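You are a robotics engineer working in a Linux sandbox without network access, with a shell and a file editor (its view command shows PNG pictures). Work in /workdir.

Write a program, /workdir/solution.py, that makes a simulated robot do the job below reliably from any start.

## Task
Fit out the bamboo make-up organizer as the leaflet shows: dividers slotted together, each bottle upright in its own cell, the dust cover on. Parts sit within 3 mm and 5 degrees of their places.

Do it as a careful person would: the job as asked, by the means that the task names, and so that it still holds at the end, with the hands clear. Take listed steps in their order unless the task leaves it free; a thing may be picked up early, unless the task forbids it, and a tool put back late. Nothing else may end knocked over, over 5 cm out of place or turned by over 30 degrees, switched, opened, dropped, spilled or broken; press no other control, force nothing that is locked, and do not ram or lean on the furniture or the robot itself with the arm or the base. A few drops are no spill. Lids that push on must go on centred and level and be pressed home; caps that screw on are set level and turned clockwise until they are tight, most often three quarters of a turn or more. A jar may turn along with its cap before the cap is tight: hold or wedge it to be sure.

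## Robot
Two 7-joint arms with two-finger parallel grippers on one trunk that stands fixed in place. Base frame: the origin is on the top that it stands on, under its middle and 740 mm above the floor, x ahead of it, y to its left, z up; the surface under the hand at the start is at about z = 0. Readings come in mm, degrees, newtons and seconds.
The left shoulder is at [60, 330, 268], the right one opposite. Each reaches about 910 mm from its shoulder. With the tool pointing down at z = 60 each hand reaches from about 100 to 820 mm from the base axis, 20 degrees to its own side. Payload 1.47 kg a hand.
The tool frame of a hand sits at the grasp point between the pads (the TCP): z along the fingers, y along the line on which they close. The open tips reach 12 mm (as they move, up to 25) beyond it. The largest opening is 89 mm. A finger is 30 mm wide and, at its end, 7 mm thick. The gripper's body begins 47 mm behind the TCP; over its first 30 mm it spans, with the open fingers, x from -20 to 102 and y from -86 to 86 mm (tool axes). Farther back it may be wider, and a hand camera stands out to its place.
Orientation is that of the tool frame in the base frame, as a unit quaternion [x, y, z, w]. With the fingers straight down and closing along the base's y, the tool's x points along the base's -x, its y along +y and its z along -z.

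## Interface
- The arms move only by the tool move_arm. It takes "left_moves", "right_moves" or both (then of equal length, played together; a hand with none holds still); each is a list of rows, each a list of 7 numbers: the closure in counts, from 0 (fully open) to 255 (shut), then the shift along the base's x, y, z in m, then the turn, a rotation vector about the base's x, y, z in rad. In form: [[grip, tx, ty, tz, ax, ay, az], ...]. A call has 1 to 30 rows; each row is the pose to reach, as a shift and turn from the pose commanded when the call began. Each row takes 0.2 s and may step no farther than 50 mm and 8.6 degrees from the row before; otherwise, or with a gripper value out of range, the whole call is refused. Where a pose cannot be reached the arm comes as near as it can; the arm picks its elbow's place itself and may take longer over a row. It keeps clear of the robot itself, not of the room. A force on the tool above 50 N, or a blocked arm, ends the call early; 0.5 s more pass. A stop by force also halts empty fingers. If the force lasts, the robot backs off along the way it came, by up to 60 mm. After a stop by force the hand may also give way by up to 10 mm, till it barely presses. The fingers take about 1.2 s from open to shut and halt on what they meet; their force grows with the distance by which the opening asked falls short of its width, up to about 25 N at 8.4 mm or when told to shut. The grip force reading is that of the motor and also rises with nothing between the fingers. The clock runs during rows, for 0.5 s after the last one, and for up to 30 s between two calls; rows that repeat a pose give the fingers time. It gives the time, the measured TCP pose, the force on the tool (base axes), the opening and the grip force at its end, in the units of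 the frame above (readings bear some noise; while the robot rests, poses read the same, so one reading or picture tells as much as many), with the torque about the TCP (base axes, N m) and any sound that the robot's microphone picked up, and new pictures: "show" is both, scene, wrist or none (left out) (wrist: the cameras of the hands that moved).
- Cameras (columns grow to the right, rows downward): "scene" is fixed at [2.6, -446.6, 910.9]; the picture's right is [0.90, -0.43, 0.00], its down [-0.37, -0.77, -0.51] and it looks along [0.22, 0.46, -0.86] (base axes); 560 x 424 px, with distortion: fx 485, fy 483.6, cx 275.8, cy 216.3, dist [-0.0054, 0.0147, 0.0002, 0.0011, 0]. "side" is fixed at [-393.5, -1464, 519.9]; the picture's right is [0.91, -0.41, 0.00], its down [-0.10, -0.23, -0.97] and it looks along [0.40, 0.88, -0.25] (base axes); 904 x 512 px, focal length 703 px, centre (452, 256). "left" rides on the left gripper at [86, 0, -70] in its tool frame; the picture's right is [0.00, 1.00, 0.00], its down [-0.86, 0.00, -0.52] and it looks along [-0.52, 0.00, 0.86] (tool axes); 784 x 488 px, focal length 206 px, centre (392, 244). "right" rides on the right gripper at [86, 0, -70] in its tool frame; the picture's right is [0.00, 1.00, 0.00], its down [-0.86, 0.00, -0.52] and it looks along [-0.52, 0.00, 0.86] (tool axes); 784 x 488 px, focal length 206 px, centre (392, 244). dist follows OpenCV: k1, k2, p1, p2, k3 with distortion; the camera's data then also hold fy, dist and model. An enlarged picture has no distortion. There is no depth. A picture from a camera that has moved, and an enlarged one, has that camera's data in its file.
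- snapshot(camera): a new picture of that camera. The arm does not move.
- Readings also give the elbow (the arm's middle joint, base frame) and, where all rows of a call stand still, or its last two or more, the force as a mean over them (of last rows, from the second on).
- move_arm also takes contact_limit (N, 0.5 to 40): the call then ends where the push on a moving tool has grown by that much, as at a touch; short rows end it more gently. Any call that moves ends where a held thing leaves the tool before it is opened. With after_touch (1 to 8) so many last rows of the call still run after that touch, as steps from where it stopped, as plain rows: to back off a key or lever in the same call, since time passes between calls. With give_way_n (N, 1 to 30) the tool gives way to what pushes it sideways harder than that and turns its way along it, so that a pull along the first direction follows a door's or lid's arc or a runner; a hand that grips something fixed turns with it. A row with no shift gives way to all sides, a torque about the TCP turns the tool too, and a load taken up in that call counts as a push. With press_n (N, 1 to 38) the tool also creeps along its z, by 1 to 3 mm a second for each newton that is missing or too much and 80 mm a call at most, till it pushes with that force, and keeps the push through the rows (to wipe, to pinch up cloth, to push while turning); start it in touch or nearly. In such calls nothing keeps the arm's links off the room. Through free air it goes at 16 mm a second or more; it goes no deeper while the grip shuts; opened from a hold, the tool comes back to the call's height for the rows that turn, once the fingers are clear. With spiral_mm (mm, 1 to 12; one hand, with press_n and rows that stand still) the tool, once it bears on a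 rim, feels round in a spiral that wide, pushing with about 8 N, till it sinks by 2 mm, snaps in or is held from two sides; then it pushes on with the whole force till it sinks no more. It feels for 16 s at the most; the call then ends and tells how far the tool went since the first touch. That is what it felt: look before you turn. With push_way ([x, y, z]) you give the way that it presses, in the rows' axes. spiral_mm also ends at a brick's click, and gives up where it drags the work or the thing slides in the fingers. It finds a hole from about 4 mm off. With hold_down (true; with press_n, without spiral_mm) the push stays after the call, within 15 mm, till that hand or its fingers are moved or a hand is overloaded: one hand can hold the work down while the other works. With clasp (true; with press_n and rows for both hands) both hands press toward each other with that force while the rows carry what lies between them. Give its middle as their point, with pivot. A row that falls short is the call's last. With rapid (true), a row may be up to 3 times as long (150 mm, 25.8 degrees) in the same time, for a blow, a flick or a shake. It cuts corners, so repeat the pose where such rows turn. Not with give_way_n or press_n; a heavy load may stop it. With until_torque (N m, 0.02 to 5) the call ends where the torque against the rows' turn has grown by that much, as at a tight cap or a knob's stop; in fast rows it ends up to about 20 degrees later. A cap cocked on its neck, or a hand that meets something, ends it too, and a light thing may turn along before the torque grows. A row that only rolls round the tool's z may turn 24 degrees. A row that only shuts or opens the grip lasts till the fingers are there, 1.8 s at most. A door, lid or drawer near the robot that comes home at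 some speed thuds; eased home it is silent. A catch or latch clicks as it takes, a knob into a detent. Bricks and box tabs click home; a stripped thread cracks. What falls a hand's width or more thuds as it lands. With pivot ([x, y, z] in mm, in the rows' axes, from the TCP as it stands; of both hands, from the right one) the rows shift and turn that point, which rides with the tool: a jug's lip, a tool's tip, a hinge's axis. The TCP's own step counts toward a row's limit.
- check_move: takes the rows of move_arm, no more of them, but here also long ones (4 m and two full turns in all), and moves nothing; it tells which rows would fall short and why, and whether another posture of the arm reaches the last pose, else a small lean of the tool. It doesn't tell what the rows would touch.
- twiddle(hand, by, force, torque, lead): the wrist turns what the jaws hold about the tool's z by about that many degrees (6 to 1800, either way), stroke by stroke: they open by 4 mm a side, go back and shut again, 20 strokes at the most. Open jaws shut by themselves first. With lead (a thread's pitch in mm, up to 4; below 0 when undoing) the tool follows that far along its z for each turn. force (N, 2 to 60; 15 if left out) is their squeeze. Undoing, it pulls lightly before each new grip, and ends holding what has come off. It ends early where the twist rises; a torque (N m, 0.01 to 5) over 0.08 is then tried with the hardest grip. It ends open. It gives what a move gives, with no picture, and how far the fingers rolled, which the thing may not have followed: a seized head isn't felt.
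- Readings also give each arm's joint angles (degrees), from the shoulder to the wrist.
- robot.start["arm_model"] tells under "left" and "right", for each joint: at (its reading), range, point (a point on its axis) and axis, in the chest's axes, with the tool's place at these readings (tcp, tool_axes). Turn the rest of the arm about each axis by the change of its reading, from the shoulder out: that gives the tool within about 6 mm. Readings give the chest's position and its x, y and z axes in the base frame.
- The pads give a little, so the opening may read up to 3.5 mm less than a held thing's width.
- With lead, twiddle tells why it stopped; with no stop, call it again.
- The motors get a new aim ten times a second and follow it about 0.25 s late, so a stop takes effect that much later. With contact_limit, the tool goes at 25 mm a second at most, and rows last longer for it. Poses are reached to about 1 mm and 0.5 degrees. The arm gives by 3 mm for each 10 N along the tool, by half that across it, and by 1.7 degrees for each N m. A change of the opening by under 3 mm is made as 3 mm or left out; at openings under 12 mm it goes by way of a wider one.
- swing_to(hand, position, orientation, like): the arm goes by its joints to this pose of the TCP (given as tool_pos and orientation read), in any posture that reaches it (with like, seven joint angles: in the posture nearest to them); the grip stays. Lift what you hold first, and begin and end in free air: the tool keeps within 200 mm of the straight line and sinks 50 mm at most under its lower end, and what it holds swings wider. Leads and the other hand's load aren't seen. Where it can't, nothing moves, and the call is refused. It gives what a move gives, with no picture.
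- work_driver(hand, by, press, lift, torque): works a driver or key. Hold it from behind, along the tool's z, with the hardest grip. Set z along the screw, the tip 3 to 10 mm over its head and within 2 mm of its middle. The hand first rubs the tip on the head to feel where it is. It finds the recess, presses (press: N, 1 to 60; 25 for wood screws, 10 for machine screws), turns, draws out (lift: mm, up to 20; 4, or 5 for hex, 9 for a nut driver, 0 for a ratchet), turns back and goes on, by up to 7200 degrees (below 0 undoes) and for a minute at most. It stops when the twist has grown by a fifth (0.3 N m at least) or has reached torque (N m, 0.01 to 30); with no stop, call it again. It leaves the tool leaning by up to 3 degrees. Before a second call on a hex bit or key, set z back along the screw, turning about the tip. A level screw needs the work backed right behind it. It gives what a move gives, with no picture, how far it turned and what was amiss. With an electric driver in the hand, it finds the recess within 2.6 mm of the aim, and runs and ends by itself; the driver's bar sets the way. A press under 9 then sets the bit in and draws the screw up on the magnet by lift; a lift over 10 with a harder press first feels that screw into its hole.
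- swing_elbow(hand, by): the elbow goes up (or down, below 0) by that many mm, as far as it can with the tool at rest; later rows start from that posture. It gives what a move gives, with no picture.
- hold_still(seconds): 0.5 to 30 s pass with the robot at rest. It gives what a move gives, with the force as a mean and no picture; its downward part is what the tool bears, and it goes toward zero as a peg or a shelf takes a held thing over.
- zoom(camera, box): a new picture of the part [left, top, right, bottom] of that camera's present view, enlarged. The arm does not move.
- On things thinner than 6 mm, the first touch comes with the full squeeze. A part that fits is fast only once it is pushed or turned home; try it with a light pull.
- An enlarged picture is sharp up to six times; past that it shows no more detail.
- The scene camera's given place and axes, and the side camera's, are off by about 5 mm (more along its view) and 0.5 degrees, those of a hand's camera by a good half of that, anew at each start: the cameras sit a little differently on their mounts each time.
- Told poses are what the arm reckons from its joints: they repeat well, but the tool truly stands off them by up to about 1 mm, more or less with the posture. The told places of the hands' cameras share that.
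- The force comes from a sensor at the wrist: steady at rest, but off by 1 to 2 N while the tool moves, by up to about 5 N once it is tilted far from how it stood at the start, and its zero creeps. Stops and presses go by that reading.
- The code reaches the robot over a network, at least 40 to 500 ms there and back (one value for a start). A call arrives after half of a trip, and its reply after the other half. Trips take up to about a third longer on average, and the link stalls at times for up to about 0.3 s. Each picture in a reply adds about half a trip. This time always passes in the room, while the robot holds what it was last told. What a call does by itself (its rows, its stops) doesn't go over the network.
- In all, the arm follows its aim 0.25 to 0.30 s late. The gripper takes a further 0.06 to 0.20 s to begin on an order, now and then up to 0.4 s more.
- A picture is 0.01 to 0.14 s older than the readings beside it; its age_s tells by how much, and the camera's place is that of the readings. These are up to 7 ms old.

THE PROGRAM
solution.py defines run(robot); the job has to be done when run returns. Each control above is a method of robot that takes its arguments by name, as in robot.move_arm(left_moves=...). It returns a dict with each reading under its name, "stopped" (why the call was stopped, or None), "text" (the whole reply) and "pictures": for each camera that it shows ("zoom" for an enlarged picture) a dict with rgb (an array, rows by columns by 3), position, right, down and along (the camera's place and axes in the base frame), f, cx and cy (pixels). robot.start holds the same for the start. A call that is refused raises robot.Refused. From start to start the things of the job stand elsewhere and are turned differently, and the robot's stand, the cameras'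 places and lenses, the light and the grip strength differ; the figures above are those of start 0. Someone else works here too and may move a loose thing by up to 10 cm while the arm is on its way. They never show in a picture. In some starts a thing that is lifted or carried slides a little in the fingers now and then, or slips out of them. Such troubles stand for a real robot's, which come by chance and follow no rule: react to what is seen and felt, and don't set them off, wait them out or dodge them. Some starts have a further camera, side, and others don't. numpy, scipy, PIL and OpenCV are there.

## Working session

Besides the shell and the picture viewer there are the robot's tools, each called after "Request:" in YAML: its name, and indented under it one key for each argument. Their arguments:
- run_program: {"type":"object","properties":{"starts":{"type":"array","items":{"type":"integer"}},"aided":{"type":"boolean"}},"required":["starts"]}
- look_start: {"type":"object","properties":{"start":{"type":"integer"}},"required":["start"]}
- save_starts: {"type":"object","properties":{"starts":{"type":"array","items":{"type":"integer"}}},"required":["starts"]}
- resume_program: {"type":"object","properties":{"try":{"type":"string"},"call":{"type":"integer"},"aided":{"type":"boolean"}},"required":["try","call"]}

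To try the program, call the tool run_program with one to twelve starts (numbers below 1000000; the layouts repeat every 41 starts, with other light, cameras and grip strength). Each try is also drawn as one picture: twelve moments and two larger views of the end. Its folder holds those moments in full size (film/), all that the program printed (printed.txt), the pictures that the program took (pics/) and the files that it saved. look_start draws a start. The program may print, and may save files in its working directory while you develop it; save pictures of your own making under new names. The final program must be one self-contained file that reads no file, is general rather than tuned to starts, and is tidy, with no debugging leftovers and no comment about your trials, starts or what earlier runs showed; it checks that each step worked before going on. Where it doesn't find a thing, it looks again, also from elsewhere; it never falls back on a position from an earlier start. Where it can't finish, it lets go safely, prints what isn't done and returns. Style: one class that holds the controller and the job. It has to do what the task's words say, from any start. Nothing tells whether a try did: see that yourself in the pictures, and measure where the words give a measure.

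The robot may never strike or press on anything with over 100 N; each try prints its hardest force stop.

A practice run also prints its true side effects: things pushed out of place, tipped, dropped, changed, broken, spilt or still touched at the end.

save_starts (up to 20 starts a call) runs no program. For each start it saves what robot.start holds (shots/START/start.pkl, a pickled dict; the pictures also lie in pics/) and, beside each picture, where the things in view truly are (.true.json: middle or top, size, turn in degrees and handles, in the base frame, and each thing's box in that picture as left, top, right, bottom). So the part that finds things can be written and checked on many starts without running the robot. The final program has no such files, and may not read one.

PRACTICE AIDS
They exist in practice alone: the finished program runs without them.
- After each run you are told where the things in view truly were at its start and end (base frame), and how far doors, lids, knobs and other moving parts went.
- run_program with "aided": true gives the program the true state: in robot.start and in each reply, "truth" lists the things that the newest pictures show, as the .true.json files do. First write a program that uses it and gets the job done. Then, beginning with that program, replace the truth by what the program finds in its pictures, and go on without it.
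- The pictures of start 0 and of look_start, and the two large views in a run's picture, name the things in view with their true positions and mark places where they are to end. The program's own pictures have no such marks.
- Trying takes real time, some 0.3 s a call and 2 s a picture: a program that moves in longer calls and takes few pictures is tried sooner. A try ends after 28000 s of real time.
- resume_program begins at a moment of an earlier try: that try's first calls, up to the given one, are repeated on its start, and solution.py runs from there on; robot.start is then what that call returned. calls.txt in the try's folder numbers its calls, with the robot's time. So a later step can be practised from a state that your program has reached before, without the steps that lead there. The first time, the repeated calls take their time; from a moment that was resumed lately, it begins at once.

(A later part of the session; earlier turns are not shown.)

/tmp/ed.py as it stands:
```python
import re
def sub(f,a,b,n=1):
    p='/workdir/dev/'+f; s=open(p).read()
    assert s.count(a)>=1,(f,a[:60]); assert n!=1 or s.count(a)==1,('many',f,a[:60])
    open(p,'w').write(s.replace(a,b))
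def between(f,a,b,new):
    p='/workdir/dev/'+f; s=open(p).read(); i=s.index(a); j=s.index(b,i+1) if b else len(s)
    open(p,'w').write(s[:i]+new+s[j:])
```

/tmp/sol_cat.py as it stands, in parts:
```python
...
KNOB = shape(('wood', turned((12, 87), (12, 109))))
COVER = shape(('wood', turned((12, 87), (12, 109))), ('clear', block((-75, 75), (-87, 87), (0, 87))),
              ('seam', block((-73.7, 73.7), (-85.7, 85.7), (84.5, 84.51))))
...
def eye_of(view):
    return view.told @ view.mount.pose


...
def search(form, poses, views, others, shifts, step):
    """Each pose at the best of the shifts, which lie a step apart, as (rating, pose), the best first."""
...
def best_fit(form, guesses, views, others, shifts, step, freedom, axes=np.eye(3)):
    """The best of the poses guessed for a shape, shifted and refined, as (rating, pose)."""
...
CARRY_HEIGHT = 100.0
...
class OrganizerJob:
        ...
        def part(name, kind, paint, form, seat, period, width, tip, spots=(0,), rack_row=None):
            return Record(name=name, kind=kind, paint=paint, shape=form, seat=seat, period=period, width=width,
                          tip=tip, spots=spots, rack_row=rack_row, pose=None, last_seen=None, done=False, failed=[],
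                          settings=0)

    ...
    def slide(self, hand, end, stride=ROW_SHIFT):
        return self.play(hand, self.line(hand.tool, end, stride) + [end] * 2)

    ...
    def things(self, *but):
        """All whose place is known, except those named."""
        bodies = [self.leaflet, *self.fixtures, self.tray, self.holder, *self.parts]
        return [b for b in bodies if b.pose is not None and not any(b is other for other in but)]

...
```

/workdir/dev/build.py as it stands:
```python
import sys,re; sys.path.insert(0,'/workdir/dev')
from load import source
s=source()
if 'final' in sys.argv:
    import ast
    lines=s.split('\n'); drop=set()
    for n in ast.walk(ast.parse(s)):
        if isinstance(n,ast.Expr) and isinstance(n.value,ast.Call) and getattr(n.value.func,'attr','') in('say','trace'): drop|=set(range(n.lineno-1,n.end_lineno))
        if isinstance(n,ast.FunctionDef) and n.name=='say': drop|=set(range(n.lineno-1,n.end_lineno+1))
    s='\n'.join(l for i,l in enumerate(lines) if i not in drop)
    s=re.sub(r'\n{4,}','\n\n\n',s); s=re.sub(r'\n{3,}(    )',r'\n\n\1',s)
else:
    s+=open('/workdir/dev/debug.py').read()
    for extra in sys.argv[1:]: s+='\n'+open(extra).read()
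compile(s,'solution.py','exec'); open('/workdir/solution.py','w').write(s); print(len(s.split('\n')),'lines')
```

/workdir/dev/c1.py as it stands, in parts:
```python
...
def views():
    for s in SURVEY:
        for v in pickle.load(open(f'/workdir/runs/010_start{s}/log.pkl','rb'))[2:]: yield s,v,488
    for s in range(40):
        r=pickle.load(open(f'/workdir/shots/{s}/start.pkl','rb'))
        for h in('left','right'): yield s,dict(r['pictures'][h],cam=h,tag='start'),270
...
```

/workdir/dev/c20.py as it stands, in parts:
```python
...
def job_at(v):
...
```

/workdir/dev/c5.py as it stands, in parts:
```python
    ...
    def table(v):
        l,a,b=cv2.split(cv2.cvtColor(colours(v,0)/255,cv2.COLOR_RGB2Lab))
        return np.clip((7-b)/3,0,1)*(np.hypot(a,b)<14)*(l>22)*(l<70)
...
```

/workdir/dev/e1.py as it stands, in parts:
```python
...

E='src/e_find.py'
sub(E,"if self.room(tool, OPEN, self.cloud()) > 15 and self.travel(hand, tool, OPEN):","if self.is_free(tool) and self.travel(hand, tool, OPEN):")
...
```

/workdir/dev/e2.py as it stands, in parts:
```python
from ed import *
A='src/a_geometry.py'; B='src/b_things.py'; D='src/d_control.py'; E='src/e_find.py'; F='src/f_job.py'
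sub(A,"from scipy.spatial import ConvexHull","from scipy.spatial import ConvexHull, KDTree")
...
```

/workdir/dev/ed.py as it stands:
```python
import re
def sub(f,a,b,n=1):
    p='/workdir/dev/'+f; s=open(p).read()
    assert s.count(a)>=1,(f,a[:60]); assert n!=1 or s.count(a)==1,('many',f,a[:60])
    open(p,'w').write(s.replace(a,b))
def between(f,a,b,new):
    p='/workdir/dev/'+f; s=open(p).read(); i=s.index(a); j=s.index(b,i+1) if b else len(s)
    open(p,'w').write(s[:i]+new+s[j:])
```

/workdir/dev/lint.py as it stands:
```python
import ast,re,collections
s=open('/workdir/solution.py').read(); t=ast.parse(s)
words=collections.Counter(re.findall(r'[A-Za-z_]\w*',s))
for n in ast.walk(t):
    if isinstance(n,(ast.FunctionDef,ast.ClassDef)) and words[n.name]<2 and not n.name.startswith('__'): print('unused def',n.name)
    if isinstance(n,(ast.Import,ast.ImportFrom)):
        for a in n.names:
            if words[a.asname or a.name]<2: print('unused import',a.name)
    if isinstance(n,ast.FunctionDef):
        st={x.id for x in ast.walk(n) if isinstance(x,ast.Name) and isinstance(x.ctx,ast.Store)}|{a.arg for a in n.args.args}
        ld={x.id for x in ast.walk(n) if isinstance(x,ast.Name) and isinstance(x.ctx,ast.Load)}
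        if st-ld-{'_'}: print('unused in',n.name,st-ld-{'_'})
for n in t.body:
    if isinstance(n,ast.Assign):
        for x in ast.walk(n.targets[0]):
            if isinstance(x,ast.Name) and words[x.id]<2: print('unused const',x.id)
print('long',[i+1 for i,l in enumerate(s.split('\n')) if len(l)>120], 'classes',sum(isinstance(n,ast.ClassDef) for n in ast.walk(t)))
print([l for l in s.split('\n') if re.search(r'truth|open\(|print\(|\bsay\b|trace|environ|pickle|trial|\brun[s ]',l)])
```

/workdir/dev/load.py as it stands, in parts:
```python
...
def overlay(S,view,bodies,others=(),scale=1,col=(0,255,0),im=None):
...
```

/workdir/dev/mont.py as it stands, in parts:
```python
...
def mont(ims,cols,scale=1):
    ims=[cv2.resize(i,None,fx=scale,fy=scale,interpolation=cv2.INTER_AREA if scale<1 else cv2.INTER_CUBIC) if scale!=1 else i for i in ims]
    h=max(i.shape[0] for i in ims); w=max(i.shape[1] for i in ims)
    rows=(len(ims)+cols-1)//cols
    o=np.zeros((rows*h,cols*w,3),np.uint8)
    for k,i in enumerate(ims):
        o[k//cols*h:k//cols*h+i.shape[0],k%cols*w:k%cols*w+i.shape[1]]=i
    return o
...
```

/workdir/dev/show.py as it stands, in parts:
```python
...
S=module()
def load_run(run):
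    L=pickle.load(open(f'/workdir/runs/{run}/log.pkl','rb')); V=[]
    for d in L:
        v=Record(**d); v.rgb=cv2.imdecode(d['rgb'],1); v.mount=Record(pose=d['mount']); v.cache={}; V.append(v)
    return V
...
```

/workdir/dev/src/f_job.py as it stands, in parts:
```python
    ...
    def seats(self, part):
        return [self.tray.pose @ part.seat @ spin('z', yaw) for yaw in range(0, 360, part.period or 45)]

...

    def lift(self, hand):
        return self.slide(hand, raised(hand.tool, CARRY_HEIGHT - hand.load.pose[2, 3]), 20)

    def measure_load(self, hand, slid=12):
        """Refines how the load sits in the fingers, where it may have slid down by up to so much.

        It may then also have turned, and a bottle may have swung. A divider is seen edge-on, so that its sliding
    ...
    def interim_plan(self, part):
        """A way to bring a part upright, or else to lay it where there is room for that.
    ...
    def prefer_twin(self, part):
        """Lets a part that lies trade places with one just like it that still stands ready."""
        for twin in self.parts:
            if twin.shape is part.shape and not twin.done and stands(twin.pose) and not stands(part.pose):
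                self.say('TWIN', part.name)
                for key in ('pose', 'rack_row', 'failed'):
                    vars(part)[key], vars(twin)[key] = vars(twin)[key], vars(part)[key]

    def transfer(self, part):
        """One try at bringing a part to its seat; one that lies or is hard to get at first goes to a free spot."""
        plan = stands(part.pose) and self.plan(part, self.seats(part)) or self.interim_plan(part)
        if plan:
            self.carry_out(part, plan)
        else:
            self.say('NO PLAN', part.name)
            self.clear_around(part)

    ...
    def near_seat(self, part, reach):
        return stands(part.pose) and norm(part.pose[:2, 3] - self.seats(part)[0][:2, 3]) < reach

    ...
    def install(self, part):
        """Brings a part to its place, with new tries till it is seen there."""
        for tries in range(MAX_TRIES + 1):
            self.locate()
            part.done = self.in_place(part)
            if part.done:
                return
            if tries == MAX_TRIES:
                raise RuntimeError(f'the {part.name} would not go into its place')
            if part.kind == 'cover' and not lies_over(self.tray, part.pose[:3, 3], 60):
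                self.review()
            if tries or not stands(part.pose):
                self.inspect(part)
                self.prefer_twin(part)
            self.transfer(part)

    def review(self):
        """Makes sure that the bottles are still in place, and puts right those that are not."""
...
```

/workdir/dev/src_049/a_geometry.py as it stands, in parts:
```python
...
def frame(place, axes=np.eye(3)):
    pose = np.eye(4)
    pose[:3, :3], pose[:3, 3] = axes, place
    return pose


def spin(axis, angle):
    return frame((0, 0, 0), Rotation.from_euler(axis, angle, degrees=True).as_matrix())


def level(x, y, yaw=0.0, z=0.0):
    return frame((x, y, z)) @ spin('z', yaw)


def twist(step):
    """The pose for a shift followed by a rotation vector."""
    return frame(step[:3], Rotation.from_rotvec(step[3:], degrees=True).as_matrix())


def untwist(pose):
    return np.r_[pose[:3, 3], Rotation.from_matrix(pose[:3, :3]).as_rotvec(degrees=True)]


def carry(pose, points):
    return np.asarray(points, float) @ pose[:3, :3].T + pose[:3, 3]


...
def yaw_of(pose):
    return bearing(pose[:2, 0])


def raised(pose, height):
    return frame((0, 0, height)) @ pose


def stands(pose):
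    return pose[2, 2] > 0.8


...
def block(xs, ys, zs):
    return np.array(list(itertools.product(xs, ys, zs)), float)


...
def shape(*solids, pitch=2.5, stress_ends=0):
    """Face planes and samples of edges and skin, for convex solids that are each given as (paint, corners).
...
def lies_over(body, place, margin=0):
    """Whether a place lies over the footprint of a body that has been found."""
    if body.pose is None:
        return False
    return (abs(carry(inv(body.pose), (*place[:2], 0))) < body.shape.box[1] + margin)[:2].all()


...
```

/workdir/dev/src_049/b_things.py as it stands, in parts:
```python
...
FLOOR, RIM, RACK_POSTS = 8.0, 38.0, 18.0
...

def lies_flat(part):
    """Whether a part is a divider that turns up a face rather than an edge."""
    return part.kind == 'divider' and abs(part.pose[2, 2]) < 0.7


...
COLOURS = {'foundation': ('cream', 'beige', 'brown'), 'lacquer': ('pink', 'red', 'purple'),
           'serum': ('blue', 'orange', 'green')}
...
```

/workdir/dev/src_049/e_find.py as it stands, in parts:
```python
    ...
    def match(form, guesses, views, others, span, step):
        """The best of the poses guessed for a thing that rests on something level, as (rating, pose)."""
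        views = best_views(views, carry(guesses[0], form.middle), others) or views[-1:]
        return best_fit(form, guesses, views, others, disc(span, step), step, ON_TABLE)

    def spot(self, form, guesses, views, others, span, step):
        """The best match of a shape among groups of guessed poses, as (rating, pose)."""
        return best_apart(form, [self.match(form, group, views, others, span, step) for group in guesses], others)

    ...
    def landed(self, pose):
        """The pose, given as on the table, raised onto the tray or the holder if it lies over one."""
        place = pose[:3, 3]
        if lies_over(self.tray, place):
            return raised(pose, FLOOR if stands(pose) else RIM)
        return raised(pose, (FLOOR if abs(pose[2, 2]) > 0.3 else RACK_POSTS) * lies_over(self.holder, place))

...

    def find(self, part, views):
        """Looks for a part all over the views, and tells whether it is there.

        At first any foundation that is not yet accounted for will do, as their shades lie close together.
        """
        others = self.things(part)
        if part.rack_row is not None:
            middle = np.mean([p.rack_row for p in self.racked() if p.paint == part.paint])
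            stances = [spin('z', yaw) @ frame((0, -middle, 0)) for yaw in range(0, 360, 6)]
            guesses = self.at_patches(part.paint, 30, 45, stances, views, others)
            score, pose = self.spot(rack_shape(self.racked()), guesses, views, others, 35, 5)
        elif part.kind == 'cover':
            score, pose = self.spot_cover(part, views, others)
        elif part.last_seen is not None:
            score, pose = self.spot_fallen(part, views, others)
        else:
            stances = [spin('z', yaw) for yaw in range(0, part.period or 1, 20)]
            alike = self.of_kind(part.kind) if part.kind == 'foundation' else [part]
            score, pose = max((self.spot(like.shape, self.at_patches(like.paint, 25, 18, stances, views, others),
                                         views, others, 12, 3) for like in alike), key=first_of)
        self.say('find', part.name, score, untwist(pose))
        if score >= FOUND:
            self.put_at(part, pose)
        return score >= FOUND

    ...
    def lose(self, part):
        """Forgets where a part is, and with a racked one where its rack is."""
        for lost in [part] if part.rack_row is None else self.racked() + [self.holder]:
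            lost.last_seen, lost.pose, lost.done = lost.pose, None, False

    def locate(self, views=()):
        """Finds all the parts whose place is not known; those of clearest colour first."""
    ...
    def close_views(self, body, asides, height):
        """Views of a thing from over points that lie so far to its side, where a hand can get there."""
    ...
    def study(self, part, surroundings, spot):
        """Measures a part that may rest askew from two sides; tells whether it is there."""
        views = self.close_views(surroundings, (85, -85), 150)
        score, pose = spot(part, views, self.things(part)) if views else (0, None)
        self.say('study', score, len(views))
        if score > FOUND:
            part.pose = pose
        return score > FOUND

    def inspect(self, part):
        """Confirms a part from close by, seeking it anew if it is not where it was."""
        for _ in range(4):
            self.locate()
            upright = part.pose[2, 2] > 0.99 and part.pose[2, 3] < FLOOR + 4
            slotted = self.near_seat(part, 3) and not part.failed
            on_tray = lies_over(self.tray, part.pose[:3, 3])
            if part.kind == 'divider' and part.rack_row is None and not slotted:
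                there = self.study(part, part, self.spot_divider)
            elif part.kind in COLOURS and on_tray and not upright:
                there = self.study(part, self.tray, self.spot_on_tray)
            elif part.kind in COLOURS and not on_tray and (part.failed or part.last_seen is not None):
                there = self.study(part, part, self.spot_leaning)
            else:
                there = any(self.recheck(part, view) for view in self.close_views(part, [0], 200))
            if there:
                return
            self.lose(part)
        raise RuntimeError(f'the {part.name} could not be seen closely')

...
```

View /tmp/m.png

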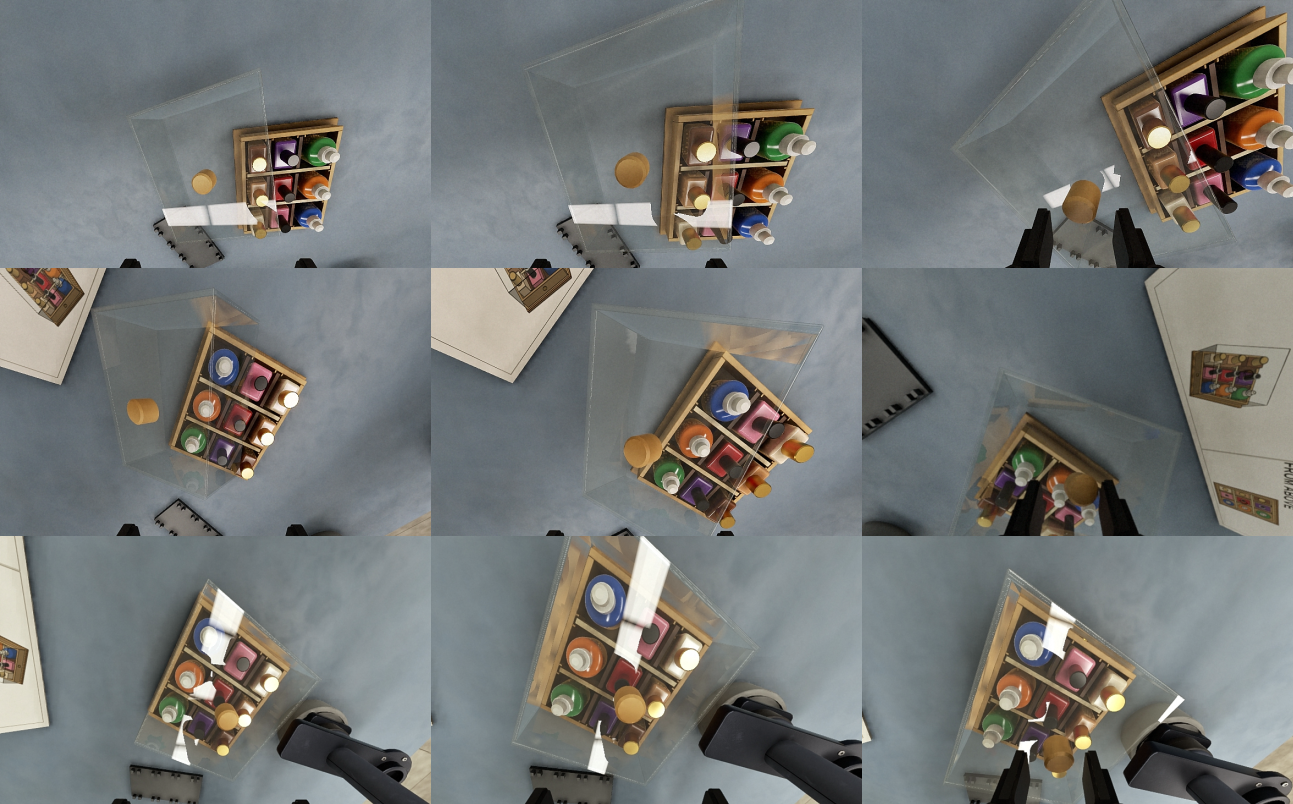

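```bash
cd /workdir/dev && grep -n "def stands" -A4 src/*.py; grep -n "def lies_over" -A6 src/*.py; grep -n "def block" -A4 src/a_geometry.py; grep -n "def spin" -A3 src/a_geometry.py; cat > /tmp/e.py <<'EOF'
from ed import *
sub('src/e_find.py', '''    def find(self, part, views):
''', '''    def spot_tilted_cover(self, part, views, others):
        """The best match of the cover if it may rest askew on something: first of its knob, then of its faint edges."""
        knob = frame(KNOB.middle)
        guesses = [frame(carry(part.pose, KNOB.middle)) @ spin('ZYZ', turn) @ inv(knob)
                   for turn in [(0, 0, 0), *block(range(0, 360, 45), (18, 36), [0])]]
        shifts = block(range(-36, 37, 4), range(-36, 37, 4), range(-12, 69, 4))
        score, pose = best_fit(KNOB, guesses, views, others, shifts, 4, (4, 4, 4, 10, 10, 0))
        guesses = [pose @ knob @ spin('XYZ', turn) @ inv(knob)
                   for turn in block((-3, 0, 3), (-3, 0, 3), range(0, 180, 3))]
        _, pose = best_fit(COVER, guesses, views, others, np.zeros((1, 3)), 3, (2, 2, 2, 3, 3, 3))
        flat = self.landed(level(*pose[:2, 3], yaw_of(pose)))
        return score, self.match(COVER, [flat], views, others, 6, 2)[1] if norm(untwist(inv(flat) @ pose)) < 6 else pose

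    def find(self, part, views):
''')
EOF
PYTHONPATH=. python3 /tmp/e.py; cat > c43.py <<'EOF'
from c20 import *
ims=[]
for run,ids in(('052_start146',(195,196)),('052_start147',(214,215)),('052_start149',(193,194)),('052_start148',(195,196))):
    V=load_run(run); J=job_at(V[ids[1]]); p=J.parts[-1]; views=[V[i] for i in ids]
    t0=time.process_time(); sc,pose=J.spot_tilted_cover(p,views,J.things(p))
    t=[t for t in views[1].truth if 'cover' in t['name']][0]
    print(run,round(sc,2),S.carry(pose,p.shape.middle).round(),round(S.yaw_of(pose)),np.degrees(np.arccos(pose[2,2])).round(),t['centre'],t['yaw'],t['tilt'],'%.1fs'%(time.process_time()-t0),[S.eye_of(v)[:3,3].round() for v in views])
    p.pose=pose; ims.append(overlay(S,views[1],[p],[p]))
cv2.imwrite('/tmp/m.png',mont(ims,2,.8))
EOF
python3 c43.py
```

```text
src/a_geometry.py:66:def stands(pose):
src/a_geometry.py-67-    return pose[2, 2] > 0.8
src/a_geometry.py-68-
src/a_geometry.py-69-
src/a_geometry.py-70-def thinned(poses, count):
src/a_geometry.py:158:def lies_over(body, place, margin=0):
src/a_geometry.py-159-    """Whether a place lies over the footprint of a body that has been found."""
src/a_geometry.py-160-    if body.pose is None:
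src/a_geometry.py-161-        return False
src/a_geometry.py-162-    return (abs(carry(inv(body.pose), (*place[:2], 0))) < body.shape.box[1] + margin)[:2].all()
src/a_geometry.py-163-
src/a_geometry.py-164-
81:def block(xs, ys, zs):
82-    return np.array(list(itertools.product(xs, ys, zs)), float)
83-
84-
85-def disc(span, step):
--
178:def blocked(points, eye, body, grow):
179-    """Which of the points the body hides from the eye, with its solids grown by so much."""
180-    back = inv(body.pose)
181-    points, eye = carry(back, points), carry(back, eye)
182-    near = np.flatnonzero(gaps_to_rays(body.shape.middle, points, eye) < body.shape.radius + 2 * abs(grow))
29:def spin(axis, angle):
30-    return frame((0, 0, 0), Rotation.from_euler(axis, angle, degrees=True).as_matrix())
31-
32-
052_start146 0.82 [384. 248.  77.] 91 14.0 [384.0, 249.0, 78.0] 91.0 14 6.4s [array([453., 229., 331.]), array([430., 255., 269.])]
052_start147 0.74 [452. -37.  88.] -142 33.0 [453.0, -36.0, 86.0] -142.0 32 6.5s [array([433., -96., 334.]), array([508., -55., 274.])]
052_start149 0.83 [156.  20.  66.] -21 26.0 [168.0, -9.0, 78.0] -13.0 10 8.3s [array([194., -70., 325.]), array([170., -51., 265.])]
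052_start148 0.81 [314. 195.  44.] 1 20.0 [333.0, 185.0, 55.0] 94.0 0 6.4s [array([391., 154., 331.]), array([310., -20., 270.])]
```

View /tmp/m.png

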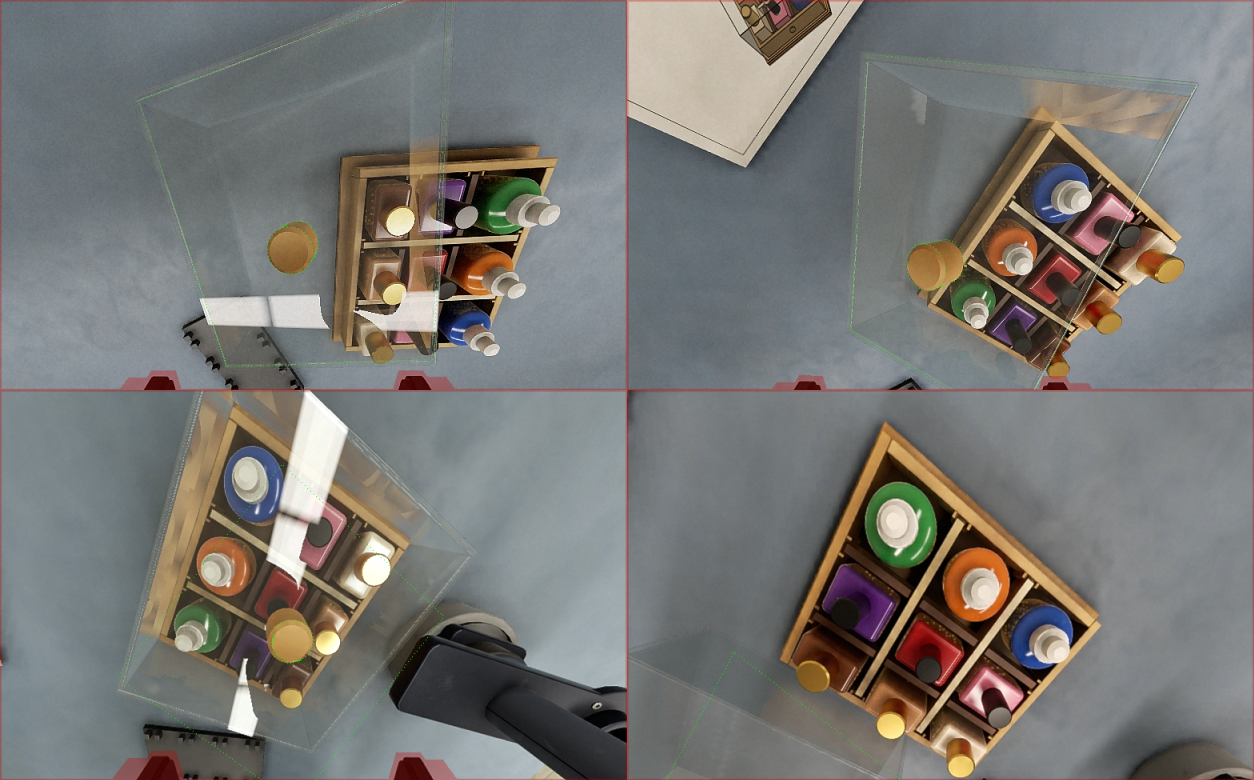

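```bash
cd /workdir/dev && cat > /tmp/e.py <<'EOF'
from ed import *
sub('src/a_geometry.py', '''def stands(pose):
    return pose[2, 2] > 0.8
''', '''def stands(pose):
    return pose[2, 2] > 0.8
''')
sub('src/b_things.py', '''def lies_flat(part):
''', '''def is_upright(part):
    """Whether a part stands level on the table or on the tray's floor."""
    return part.pose[2, 2] > 0.99 and part.pose[2, 3] < FLOOR + 4


def lies_flat(part):
''')
sub('src/e_find.py', '''        views = self.close_views(surroundings, (85, -85), 150)
''', '''        views = self.close_views(surroundings, (85, -85), 230 if part.kind == 'cover' else 150)
''')
sub('src/e_find.py', '''            upright = part.pose[2, 2] > 0.99 and part.pose[2, 3] < FLOOR + 4
            slotted = self.near_seat(part, 3) and not part.failed
            on_tray = lies_over(self.tray, part.pose[:3, 3])
''', '''            slotted = self.near_seat(part, 3) and not part.failed
            on_tray = lies_over(self.tray, part.pose[:3, 3])
            upset = part.failed or part.last_seen is not None
''')
sub('src/e_find.py', '''            elif part.kind in COLOURS and on_tray and not upright:
''', '''            elif part.kind == 'cover' and (upset or on_tray):
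                there = self.study(part, part, self.spot_tilted_cover)
            elif part.kind in COLOURS and on_tray and not is_upright(part):
''')
sub('src/e_find.py', '''not on_tray and (part.failed or part.last_seen is not None):''', '''not on_tray and upset:''')
sub('src/f_job.py', '''    def lift(self, hand):
        return self.slide(hand, raised(hand.tool, CARRY_HEIGHT - hand.load.pose[2, 3]), 20)
''', '''    def lift(self, hand):
        """Lifts the load to the carrying height; the cover goes along its own walls, so that they catch on nothing."""
        pose = hand.load.pose
        way = pose[:3, 2] / pose[2, 2] if hand.load.kind == 'cover' and stands(pose) else np.array([0, 0, 1])
        return self.slide(hand, frame(way * (CARRY_HEIGHT - pose[2, 3])) @ hand.tool, 20)
''')
sub('src/f_job.py', '''        """One try at bringing a part to its seat; one that lies or is hard to get at first goes to a free spot."""
        plan = stands(part.pose) and self.plan(part, self.seats(part)) or self.interim_plan(part)
''', '''        """One try at bringing a part to its seat; one that has fallen or is hard to get at first goes to a free spot."""
        ready = is_upright(part) if part.kind == 'cover' else stands(part.pose)
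        plan = ready and self.plan(part, self.seats(part)) or self.interim_plan(part)
''')
sub('src/f_job.py', '''            if part.kind == 'cover' and not lies_over(self.tray, part.pose[:3, 3], 60):
                self.review()
            if tries or not stands(part.pose):
                self.inspect(part)
                self.prefer_twin(part)
''', '''            if tries or not stands(part.pose):
                self.inspect(part)
                self.prefer_twin(part)
            if part.kind == 'cover' and is_upright(part) and not lies_over(self.tray, part.pose[:3, 3], 60):
                self.review()
''')
EOF
PYTHONPATH=. python3 /tmp/e.py; cat > mkresume2.py <<'EOF'
"""mkresume2.py : inj6.py that resumes any of several tries just after the cover's drop"""
import sys; from c20 import *
states=[]
for run,i in(('052_start146',194),('052_start147',213),('052_start149',192),('052_start148',194)):
    v=load_run(run)[i]; log=open(f'/workdir/runs/{run}/log.txt').read()
    s=dict(poses={k:p.round(3).tolist() for k,p in v.poses.items()},table=v.table.round(4).tolist(),leaflet=v.leaflet.round(4).tolist(),holder=v.holder.round(4).tolist())
    s['poses']={k:p.tolist() for k,p in v.poses.items()}
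    s['mounts']={m[1]:[float(x) for x in m[2].split()] for m in re.finditer(r'calibrate (\w+) .*?\[(.*?)\]',log)}
    s['time']=float(re.search(r'\[ *(\d+)\|.*COVER LET GO',log)[1]); s['last']=[float(x) for x in re.search(r'LOSE dust cover \[(.*?)\]',log)[1].split()]
    states.append(s)
open('inj6.py','w').write(f'''STATES = {states!r}
class Inj6(Dev):
    def __init__(self, robot):
        r = robot._r
        start = dict(r.hold_still(seconds=0.5))
        start['pictures'] = {{h: r.snapshot(camera=h)['pictures'][h] for h in ('left', 'right')}}
        robot.start = start
        super().__init__(robot)

    def take_stock(self):
        STATE = min(STATES, key=lambda s: abs(s['time'] - self.reading['time_s']))
        self.table, self.leaflet.pose, self.holder.pose = (np.array(STATE[k]) for k in ('table', 'leaflet', 'holder'))
        self.tray.pose = np.array(STATE['poses']['tray'])
        for hand in self.hands:
            hand.mount.pose = twist(np.array(STATE['mounts'][hand.name]))
            hand.opening = hand.gap
        for n, part in enumerate(self.parts):
            part.pose, part.done, part.rack_row, part.settings = np.array(STATE['poses'][part.name]), n < 13, None, 1
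        part.pose[:3, 3] = STATE['last']
        self.lose(part)

    def install(self, part):
        if part.kind == 'cover':
            self.begun = True
        if getattr(self, 'begun', False):
            for _ in range(part.kind == 'cover'):
                self.locate()
                self.inspect(part)
            super().install(part)
Dev = Inj6
''')
EOF
python3 mkresume2.py; cd ..; python3 dev/build.py dev/inj6.py
```

```text
2058 lines
```

Request:
resume_program:
  try: "052_start149"
  call: 862
  aided: true

```text
start 149: the program ran to its end; ended at 1515 s after 145 calls; force stops 0; side effects: none; picture: runs/053_start149/film.png
truly, at the start (base frame, mm): bamboo organizer middle [177.0, -11.0, 19.0], turned -13.0 degrees; long brown divider middle [152.0, 206.0, 23.0], turned -81.0 degrees; short cream divider middle [231.0, 218.0, 23.0], turned -81.0 degrees; long brown divider middle [191.0, 212.0, 23.0], turned -81.0 degrees; short cream divider middle [270.0, 225.0, 23.0], turned -81.0 degrees; brown foundation bottle middle [63.0, -238.0, 37.0], turned -170.0 degrees; beige foundation bottle middle [186.0, -198.0, 37.0], turned 48.0 degrees; cream foundation bottle middle [153.0, -286.0, 37.0], turned 25.0 degrees; purple nail lacquer bottle middle [220.0, -344.0, 35.0], turned 15.0 degrees; red nail lacquer bottle middle [254.0, -189.0, 35.0], turned -87.0 degrees; pink nail lacquer bottle middle [369.0, 27.0, 35.0], turned 161.0 degrees; green serum bottle middle [-34.0, -119.0, 39.0], turned 45.0 degrees; orange serum bottle middle [94.0, -172.0, 39.0], turned 68.0 degrees; blue serum bottle middle [366.0, -113.0, 39.0], turned 56.0 degrees; clear dust cover middle [446.0, 289.0, 55.0], turned 54.0 degrees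; organizer leaflet middle [537.0, -60.0, 133.0], turned -89.0 degrees
truly, at the end (base frame, mm): bamboo organizer middle [177.0, -11.0, 19.0], turned -13.0 degrees; long brown divider middle [191.0, -14.0, 23.0], turned -103.0 degrees; short cream divider middle [183.0, 15.0, 23.0], turned -13.0 degrees; long brown divider middle [147.0, -4.0, 23.0], turned -103.0 degrees; short cream divider middle [171.0, -36.0, 23.0], turned -13.0 degrees; brown foundation bottle middle [142.0, 53.0, 45.0], turned 167.0 degrees; beige foundation bottle middle [130.0, 1.0, 45.0], turned 167.0 degrees; cream foundation bottle middle [118.0, -51.0, 45.0], turned -11.0 degrees; purple nail lacquer bottle middle [182.0, 43.0, 43.0], turned 167.0 degrees; red nail lacquer bottle middle [170.0, -10.0, 43.0], turned -14.0 degrees; pink nail lacquer bottle middle [158.0, -60.0, 43.0], turned 167.0 degrees; green serum bottle middle [229.0, 32.0, 47.0], turned -9.0 degrees; orange serum bottle middle [216.0, -20.0, 47.0], turned 50.0 degrees; blue serum bottle middle [205.0, -73.0, 47.0], turned 95.0 degrees; clear dust cover middle [176.0, -11.0, 63.0], turned -13.0 degrees
[1286|c0|v-1] LOSE dust cover [176.18 -11.41 100.12] None
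[1337|c26|v8] NOT SEATED dust cover
[1353|c38|v11] SLIDE dust cover [ 0.32 -0.62 -1.66] tilt 10 yaw -0.14
END done 14 events 3 worst 1.6 mm 2 deg; bad: [] cpu 19 MB 275
```

Request:
resume_program:
  try: "052_start146"
  call: 853
  aided: true

```text
start 146: the program ran to its end; ended at 1341 s after 213 calls; force stops 0; side effects: none; picture: runs/054_start146/film.png
truly, at the start (base frame, mm): bamboo organizer middle [319.0, 144.0, 19.0], turned -99.0 degrees; long brown divider middle [175.0, 323.0, 23.0], turned -73.0 degrees; short cream divider middle [252.0, 346.0, 23.0], turned -73.0 degrees; long brown divider middle [213.0, 335.0, 23.0], turned -73.0 degrees; short cream divider middle [290.0, 358.0, 23.0], turned -73.0 degrees; brown foundation bottle middle [132.0, -237.0, 37.0], turned 42.0 degrees; beige foundation bottle middle [213.0, -164.0, 37.0], turned -144.0 degrees; cream foundation bottle middle [286.0, -171.0, 37.0], turned 57.0 degrees; purple nail lacquer bottle middle [374.0, -278.0, 35.0], turned -76.0 degrees; red nail lacquer bottle middle [252.0, 8.0, 35.0], turned -54.0 degrees; pink nail lacquer bottle middle [512.0, 67.0, 35.0], turned -53.0 degrees; green serum bottle middle [528.0, 218.0, 39.0], turned 95.0 degrees; orange serum bottle middle [526.0, -52.0, 39.0], turned 178.0 degrees; blue serum bottle middle [381.0, -50.0, 39.0], turned 114.0 degrees; clear dust cover middle [491.0, 365.0, 55.0], turned 79.0 degrees; divider holder middle [232.0, 341.0, 9.0], turned -73.0 degrees
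truly, at the end (base frame, mm): bamboo organizer middle [319.0, 144.0, 19.0], turned -99.0 degrees; long brown divider middle [317.0, 129.0, 23.0], turned -9.0 degrees; short cream divider middle [345.0, 139.0, 23.0], turned -99.0 degrees; long brown divider middle [324.0, 173.0, 23.0], turned -9.0 degrees; short cream divider middle [293.0, 147.0, 23.0], turned -99.0 degrees; brown foundation bottle middle [379.0, 183.0, 45.0], turned 80.0 degrees; beige foundation bottle middle [328.0, 191.0, 45.0], turned -100.0 degrees; cream foundation bottle middle [274.0, 200.0, 45.0], turned 81.0 degrees; purple nail lacquer bottle middle [373.0, 144.0, 43.0], turned -99.0 degrees; red nail lacquer bottle middle [321.0, 152.0, 43.0], turned -98.0 degrees; pink nail lacquer bottle middle [268.0, 160.0, 43.0], turned -99.0 degrees; green serum bottle middle [364.0, 94.0, 47.0], turned 76.0 degrees; orange serum bottle middle [312.0, 103.0, 47.0], turned -146.0 degrees; blue serum bottle middle [259.0, 111.0, 47.0], turned 155.0 degrees; clear dust cover middle [319.0, 143.0, 63.0], turned 81.0 degrees
[1094|c0|v-1] LOSE dust cover [394.52 242.02  99.84] None
[1125|c25|v5] SLIDE dust cover [ 0.75 -0.39  0.24] tilt 14 yaw 0.50
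[1125|c26|v5] MOVED brown foundati [379.0, 180.0, 45.0] by 4 tilt 0 yaw 82.00 82.00
[1170|c57|v9] REVIEW cream foundation
[1177|c67|v15] NOT SEATED cream foundation
[1218|c102|v24] REVIEW brown foundation
END done 14 events 7 worst 1.9 mm 1 deg; bad: [] cpu 20 MB 275
```

```bash
cd /workdir; cut -c1-140 runs/053_start149/log.txt | grep -v hook | head -50; echo; cut -c1-140 runs/054_start146/log.txt | sed -n '1,70p' | grep -v "hook\|true load\|\] tray\|\] load"
```

```text
[1286|c0|v-1] LOSE dust cover [176.18 -11.41 100.12] None
[1314|c10|v0] find dust cover 0.72 [156.7  -12.8    8.     0.     0.    76.85]
[1321|c16|v2] study 0.72 2
[1321|c16|v2]   true study [ 0.92 -0.45  1.43] yaw -0.01 tilt 10 9.61
[1321|c17|v3] tray 0.88 [0.17 0.14 0.06]
[1321|c18|v4] seated 0.69 [-0.3   1.28 14.82  0.17  9.61  0.04]
[1333|c21|v5] tray 0.83 [-0.96 -0.57  0.  ]
[1333|c22|v6] seated 0.70 [-1.36  0.68 15.1   0.17  9.61  0.04]
[1337|c25|v7] tray 0.85 [ 0.9   0.74 -0.04]
[1337|c26|v8] seated 0.70 [-0.33  1.43 14.89  0.17  9.61  0.04]
[1337|c26|v8] NOT SEATED dust cover
[1339|c29|v8] plan dust cover right spot 0.00 tilt -2.65 rolls 12.37 -9.08 room 24.59 93.00
[1344|c32|v9] recheck dust cover 0.64 [ 0.56  0.07 -0.43]
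[1350|c36|v10] recheck dust cover 0.61 [-0.   -0.56  0.36]
[1353|c37|v10] grip 23.50 [ 46. -21.  32. 152.   2.  46. -16.]
[1353|c38|v11] load 0.50 [-0.51  0.61  0.16 -0.16  0.14 -0.41]
[1353|c38|v11] SLIDE dust cover [ 0.32 -0.62 -1.66] tilt 10 yaw -0.14
[1353|c38|v11]   true load [ 0.32 -0.62 -1.66] yaw -0.14 tilt 10 gap 23.50
[1389|c60|v11] ease left -1.6 -1.6:0.3,-0.3,3.5
[1399|c68|v13] study 0.84 2
[1399|c68|v13]   true study [0.13 0.28 0.5 ] yaw -0.39 tilt 0 0.00
[1411|c72|v14] tray 0.99 [-0.19 -0.48 -0.  ]
[1411|c73|v15] seated 0.65 [ 0.8   0.55 -0.39  1.46 -0.66  1.19]
[1411|c73|v15] seated 0.52 [-0.68 -1.24  0.25 -0.93  0.52  1.42]
[1411|c73|v15] seated 0.53 [ 0.22  1.37  0.48  0.1   0.04 -0.07]
[1411|c73|v15] seated 0.72 [-0.85  0.56  0.14  0.88  0.13  0.26]
[1411|c73|v15] seated 0.68 [-1.23  0.32  2.86  0.18 -0.27 -0.49]
[1411|c73|v15] seated 0.67 [-0.85 -0.32  0.14 -0.57  0.38  0.71]
[1411|c73|v15] seated 0.69 [ 0.01  0.18  2.97  0.03 -0.08 -0.5 ]
[1411|c73|v15] seated 0.74 [-0.62 -0.17  1.38  0.1  -0.02 -1.62]
[1411|c73|v15] seated 0.78 [-0.22 -0.25  1.55 -0.05  0.27 -1.82]
[1414|c76|v15] plan dust cover right spot 0.00 tilt 0.00 rolls -8.85 22.24 room 93.00 16.19
[1422|c80|v16] recheck dust cover 0.63 [-0.51 -0.45  0.41]
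[1433|c87|v17] recheck dust cover 0.67 [-0.19  0.56 -0.37]
[1435|c88|v17] grip 23.50 [ 10. -11. -31. 148.  -8.  42.  14.]
[1435|c89|v18] load 0.55 [ 0.47  1.89  0.17  0.75 -0.19  1.34]
[1435|c89|v18]   true load [-0.26 -0.99 -0.66] yaw 0.30 tilt 0 gap 23.50
[1443|c93|v19] tray 0.88 [-0.39  0.09 -0.06]
[1443|c94|v20] load 0.53 [-1.28  0.26  0.89 -0.29  0.83 -1.05]
[1443|c94|v20]   true load [ 0.11 -1.68 -1.22] yaw -0.80 tilt 1 gap 23.50
[1450|c97|v21] tray 0.83 [ 0.41 -0.07  0.04]
[1450|c98|v22] load 0.49 [ 0.17 -0.48 -0.35 -0.23 -0.17  0.16]
[1450|c98|v22]   true load [ 0.15 -1.   -1.36] yaw -0.50 tilt 1 gap 23.50
[1496|c133|v22] ease left -0.6 -0.6:-1.1,-1.1,4.1
[1500|c136|v23] tray 0.86 [0.37 0.48 0.27]
[1500|c137|v24] seated 0.63 [ 0.65  0.37 -0.61 -0.    0.    0.  ]
[1515|c142|v24] end worst 1.6 mm 2 deg; bad: []

[1094|c0|v-1] LOSE dust cover [394.52 242.02  99.84] None
[1100|c6|v0] find dust cover 0.72 [381.81 263.43   0.    -0.     0.    97.38]
[1106|c12|v2] study 0.82 2
[1106|c12|v2]   true study [ 0.55  0.05 -0.57] yaw 0.44 tilt 14 14.10
[1113|c15|v2] plan dust cover left spot 0.00 tilt -6.08 rolls 2.83 -11.56 room 100.00 93.00
[1116|c18|v3] recheck dust cover 0.69 [0.2  0.11 0.03]
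[1123|c23|v4] recheck dust cover 0.65 [ 0.04 -0.22 -0.27]
[1125|c24|v4] grip 24.10 [ 13. -14.  -9. 147.  14.  53.  -4.]
[1125|c25|v5] SLIDE dust cover [ 0.75 -0.39  0.24] tilt 14 yaw 0.50
[1125|c26|v5] MOVED brown foundati [379.0, 180.0, 45.0] by 4 tilt 0 yaw 82.00 82.00
[1152|c45|v5] ease left 0.3 1.1:0.5,-0.7,1.7 0.3:0.5,-0.4,3.9
[1162|c53|v7] study 0.83 2
[1162|c53|v7]   true study [-0.25 -0.11  0.5 ] yaw -0.08 tilt 0 0.00
[1170|c57|v9] seated 0.67 [ 0.89  2.94 -0.14 -0.24  0.18  6.55]
[1170|c57|v9] seated 0.63 [-0.   -1.66 -0.06  0.12 -0.29 -1.03]
[1170|c57|v9] seated 0.68 [-3.74 -0.96  0.64  0.06 -0.49  0.46]
[1170|c57|v9] seated 0.79 [ 1.05  0.77  0.66  0.98 -0.1  -0.15]
[1170|c57|v9] seated 0.73 [ 0.09 -0.8   1.32  0.09  0.15  0.76]
[1170|c57|v9] seated 0.67 [ 0.15 -0.05  1.58 -0.01  0.17 -0.71]
[1170|c57|v9] seated 0.69 [-1.02  0.8   0.6  -0.06  0.03 -0.98]
[1170|c57|v9] seated 0.77 [-0.33 -0.11  0.43  0.01  0.03 -2.02]
[1170|c57|v9] seated 0.83 [-0.51 -0.67  0.92 -0.03  0.    0.14]
[1170|c57|v9] REVIEW cream foundation
[1170|c59|v11] seated 0.72 [ 0.9   3.79 -0.59  0.55 -0.43  9.32]
[1174|c63|v13] seated 0.67 [ 1.03  3.12 -0.6   0.19 -0.22  9.26]
[1177|c67|v15] seated 0.65 [ 0.69  3.17 -0.01  0.23 -0.04  9.34]
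[1177|c67|v15] NOT SEATED cream foundation
[1179|c70|v15] plan cream foundation left spot 0.00 tilt -0.16 rolls -28.04 -37.41 room 10.51 10.22
[1183|c73|v16] recheck cream foundation 0.61 [-0.19 -0.38 -0.52]
[1188|c76|v17] recheck cream foundation 0.63 [ 0.12  0.07 -0.99]
[1190|c77|v17] grip 18.90 [ 31. -31.   0. 171.   0.  40. -29.]
[1215|c98|v22] ease left -0.1 -0.1:-0.7,1.1,3.9
[1218|c102|v24] seated 0.64 [ 0.81  0.03 -0.21  0.17 -0.53  0.01]
[1218|c102|v24] REVIEW brown foundation
[1218|c104|v26] seated 0.56 [-3.54 -1.46 -0.43 -0.24 -0.3   0.92]
[1222|c108|v28] seated 0.59 [-3.55 -1.41 -0.16 -0.35 -0.39  1.61]
[1225|c112|v30] seated 0.62 [-3.93 -1.36 -0.37 -0.17 -0.28  1.23]
[1225|c112|v30] NOT SEATED brown foundation
[1226|c115|v30] plan brown foundation left spot 0.00 tilt -0.15 rolls -42.07 -44.14 room 7.63 8.66
[1229|c118|v31] recheck brown foundation 0.57 [ 0.09  0.17 -0.68]
[1234|c121|v32] recheck brown foundation 0.59 [ 0.41  0.31 -0.16]
[1236|c122|v32] grip 18.90 [ 30.  -8.  -5. 152.  -2.  36. -41.]
[1256|c140|v37] ease left -0.7 -0.7:0.4,-0.1,2.5 -0.7:-0.6,1.0,6.0
```

Request:
resume_program:
  try: "052_start147"
  call: 968
  aided: true

```text
start 147: the program ran to its end; ended at 1408 s after 185 calls; force stops 0; side effects: none; picture: runs/055_start147/film.png
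truly, at the start (base frame, mm): bamboo organizer middle [381.0, -72.0, 19.0], turned 17.0 degrees; long brown divider middle [220.0, 178.0, 23.0], turned -97.0 degrees; short cream divider middle [299.0, 168.0, 23.0], turned -97.0 degrees; long brown divider middle [260.0, 173.0, 23.0], turned -97.0 degrees; short cream divider middle [339.0, 163.0, 23.0], turned -97.0 degrees; brown foundation bottle middle [353.0, -300.0, 37.0], turned -28.0 degrees; beige foundation bottle middle [190.0, -99.0, 37.0], turned 7.0 degrees; cream foundation bottle middle [206.0, 12.0, 37.0], turned 38.0 degrees; purple nail lacquer bottle middle [453.0, -294.0, 35.0], turned -107.0 degrees; red nail lacquer bottle middle [169.0, -168.0, 35.0], turned -58.0 degrees; pink nail lacquer bottle middle [539.0, 69.0, 35.0], turned 179.0 degrees; green serum bottle middle [277.0, -232.0, 39.0], turned -114.0 degrees; orange serum bottle middle [240.0, -377.0, 39.0], turned -66.0 degrees; blue serum bottle middle [533.0, -137.0, 39.0], turned 21.0 degrees; clear dust cover middle [505.0, 208.0, 55.0], turned -79.0 degrees; divider holder middle [279.0, 171.0, 9.0], turned -97.0 degrees
truly, at the end (base frame, mm): bamboo organizer middle [381.0, -73.0, 19.0], turned 17.0 degrees; long brown divider middle [395.0, -68.0, 23.0], turned -73.0 degrees; short cream divider middle [373.0, -47.0, 23.0], turned 17.0 degrees; long brown divider middle [352.0, -81.0, 23.0], turned -73.0 degrees; short cream divider middle [389.0, -98.0, 23.0], turned 17.0 degrees; brown foundation bottle middle [319.0, -35.0, 45.0], turned 17.0 degrees; beige foundation bottle middle [336.0, -87.0, 45.0], turned 17.0 degrees; cream foundation bottle middle [350.0, -137.0, 45.0], turned 17.0 degrees; purple nail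 lacquer bottle middle [359.0, -24.0, 43.0], turned -164.0 degrees; red nail lacquer bottle middle [374.0, -75.0, 43.0], turned 16.0 degrees; pink nail lacquer bottle middle [390.0, -126.0, 43.0], turned -163.0 degrees; green serum bottle middle [405.0, -10.0, 47.0], turned -104.0 degrees; orange serum bottle middle [420.0, -60.0, 47.0], turned -9.0 degrees; blue serum bottle middle [436.0, -112.0, 47.0], turned 45.0 degrees; clear dust cover middle [381.0, -72.0, 63.0], turned -163.0 degrees
[1198|c0|v-1] LOSE dust cover [392.78 -47.43  99.87] None
[1241|c28|v5] SLIDE dust cover [-0.44 -0.24 -0.73] tilt 32 yaw 0.63
[1287|c62|v9] REVIEW beige foundation
[1290|c68|v13] REVIEW blue serum
[1295|c78|v19] NOT SEATED blue serum
END done 14 events 5 worst 1.9 mm 1 deg; bad: [] cpu 20 MB 278
```

```bash
cd /workdir && python3 dev/build.py final && python3 dev/lint.py
```

```text
1828 lines
long [1709] classes 1
['        """The robot\'s rows for the poses; their turns run on past half a circle."""', "            print(f'Stopped: {trouble}. Not done:', ', '.join(part.name for part in self.parts if not part.done))"]
```

```bash
cd /workdir/dev && sed -n 1709p ../solution.py && cat > /tmp/e.py <<'EOF'
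from ed import *
sub('src/f_job.py', '''one that has fallen or is hard to get at first goes to a free spot."""''', '''if it has fallen or is hard to get at, first to a free spot."""''')
EOF
PYTHONPATH=. python3 /tmp/e.py; cd .. && python3 dev/build.py final && python3 dev/lint.py | head -1 && cp solution.py dev/final_056.py && rm -rf dev/src_056 && cp -r dev/src dev/src_056 && grep -n "say(\|trace(\|truth\|open(" solution.py | head; head -20 solution.py
```

```text
        """One try at bringing a part to its seat; one that has fallen or is hard to get at first goes to a free spot."""
1828 lines
long [] classes 1
"""Fits out the bamboo make-up organizer: dividers, bottles and dust cover, in the leaflet's order.

Lengths are in mm and angles in degrees. A pose is a 4 x 4 matrix in the base frame. Each thing has a shape made
of convex solids, which serves to find it in the hand cameras' pictures and to keep the hands clear of it.
"""
import heapq
import itertools
from operator import itemgetter
from types import SimpleNamespace as Record

import cv2
import numpy as np
from numpy.linalg import inv, norm
from scipy.optimize import least_squares
from scipy.spatial import ConvexHull, KDTree
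from scipy.spatial.transform import Rotation

first_of = itemgetter(0)
```

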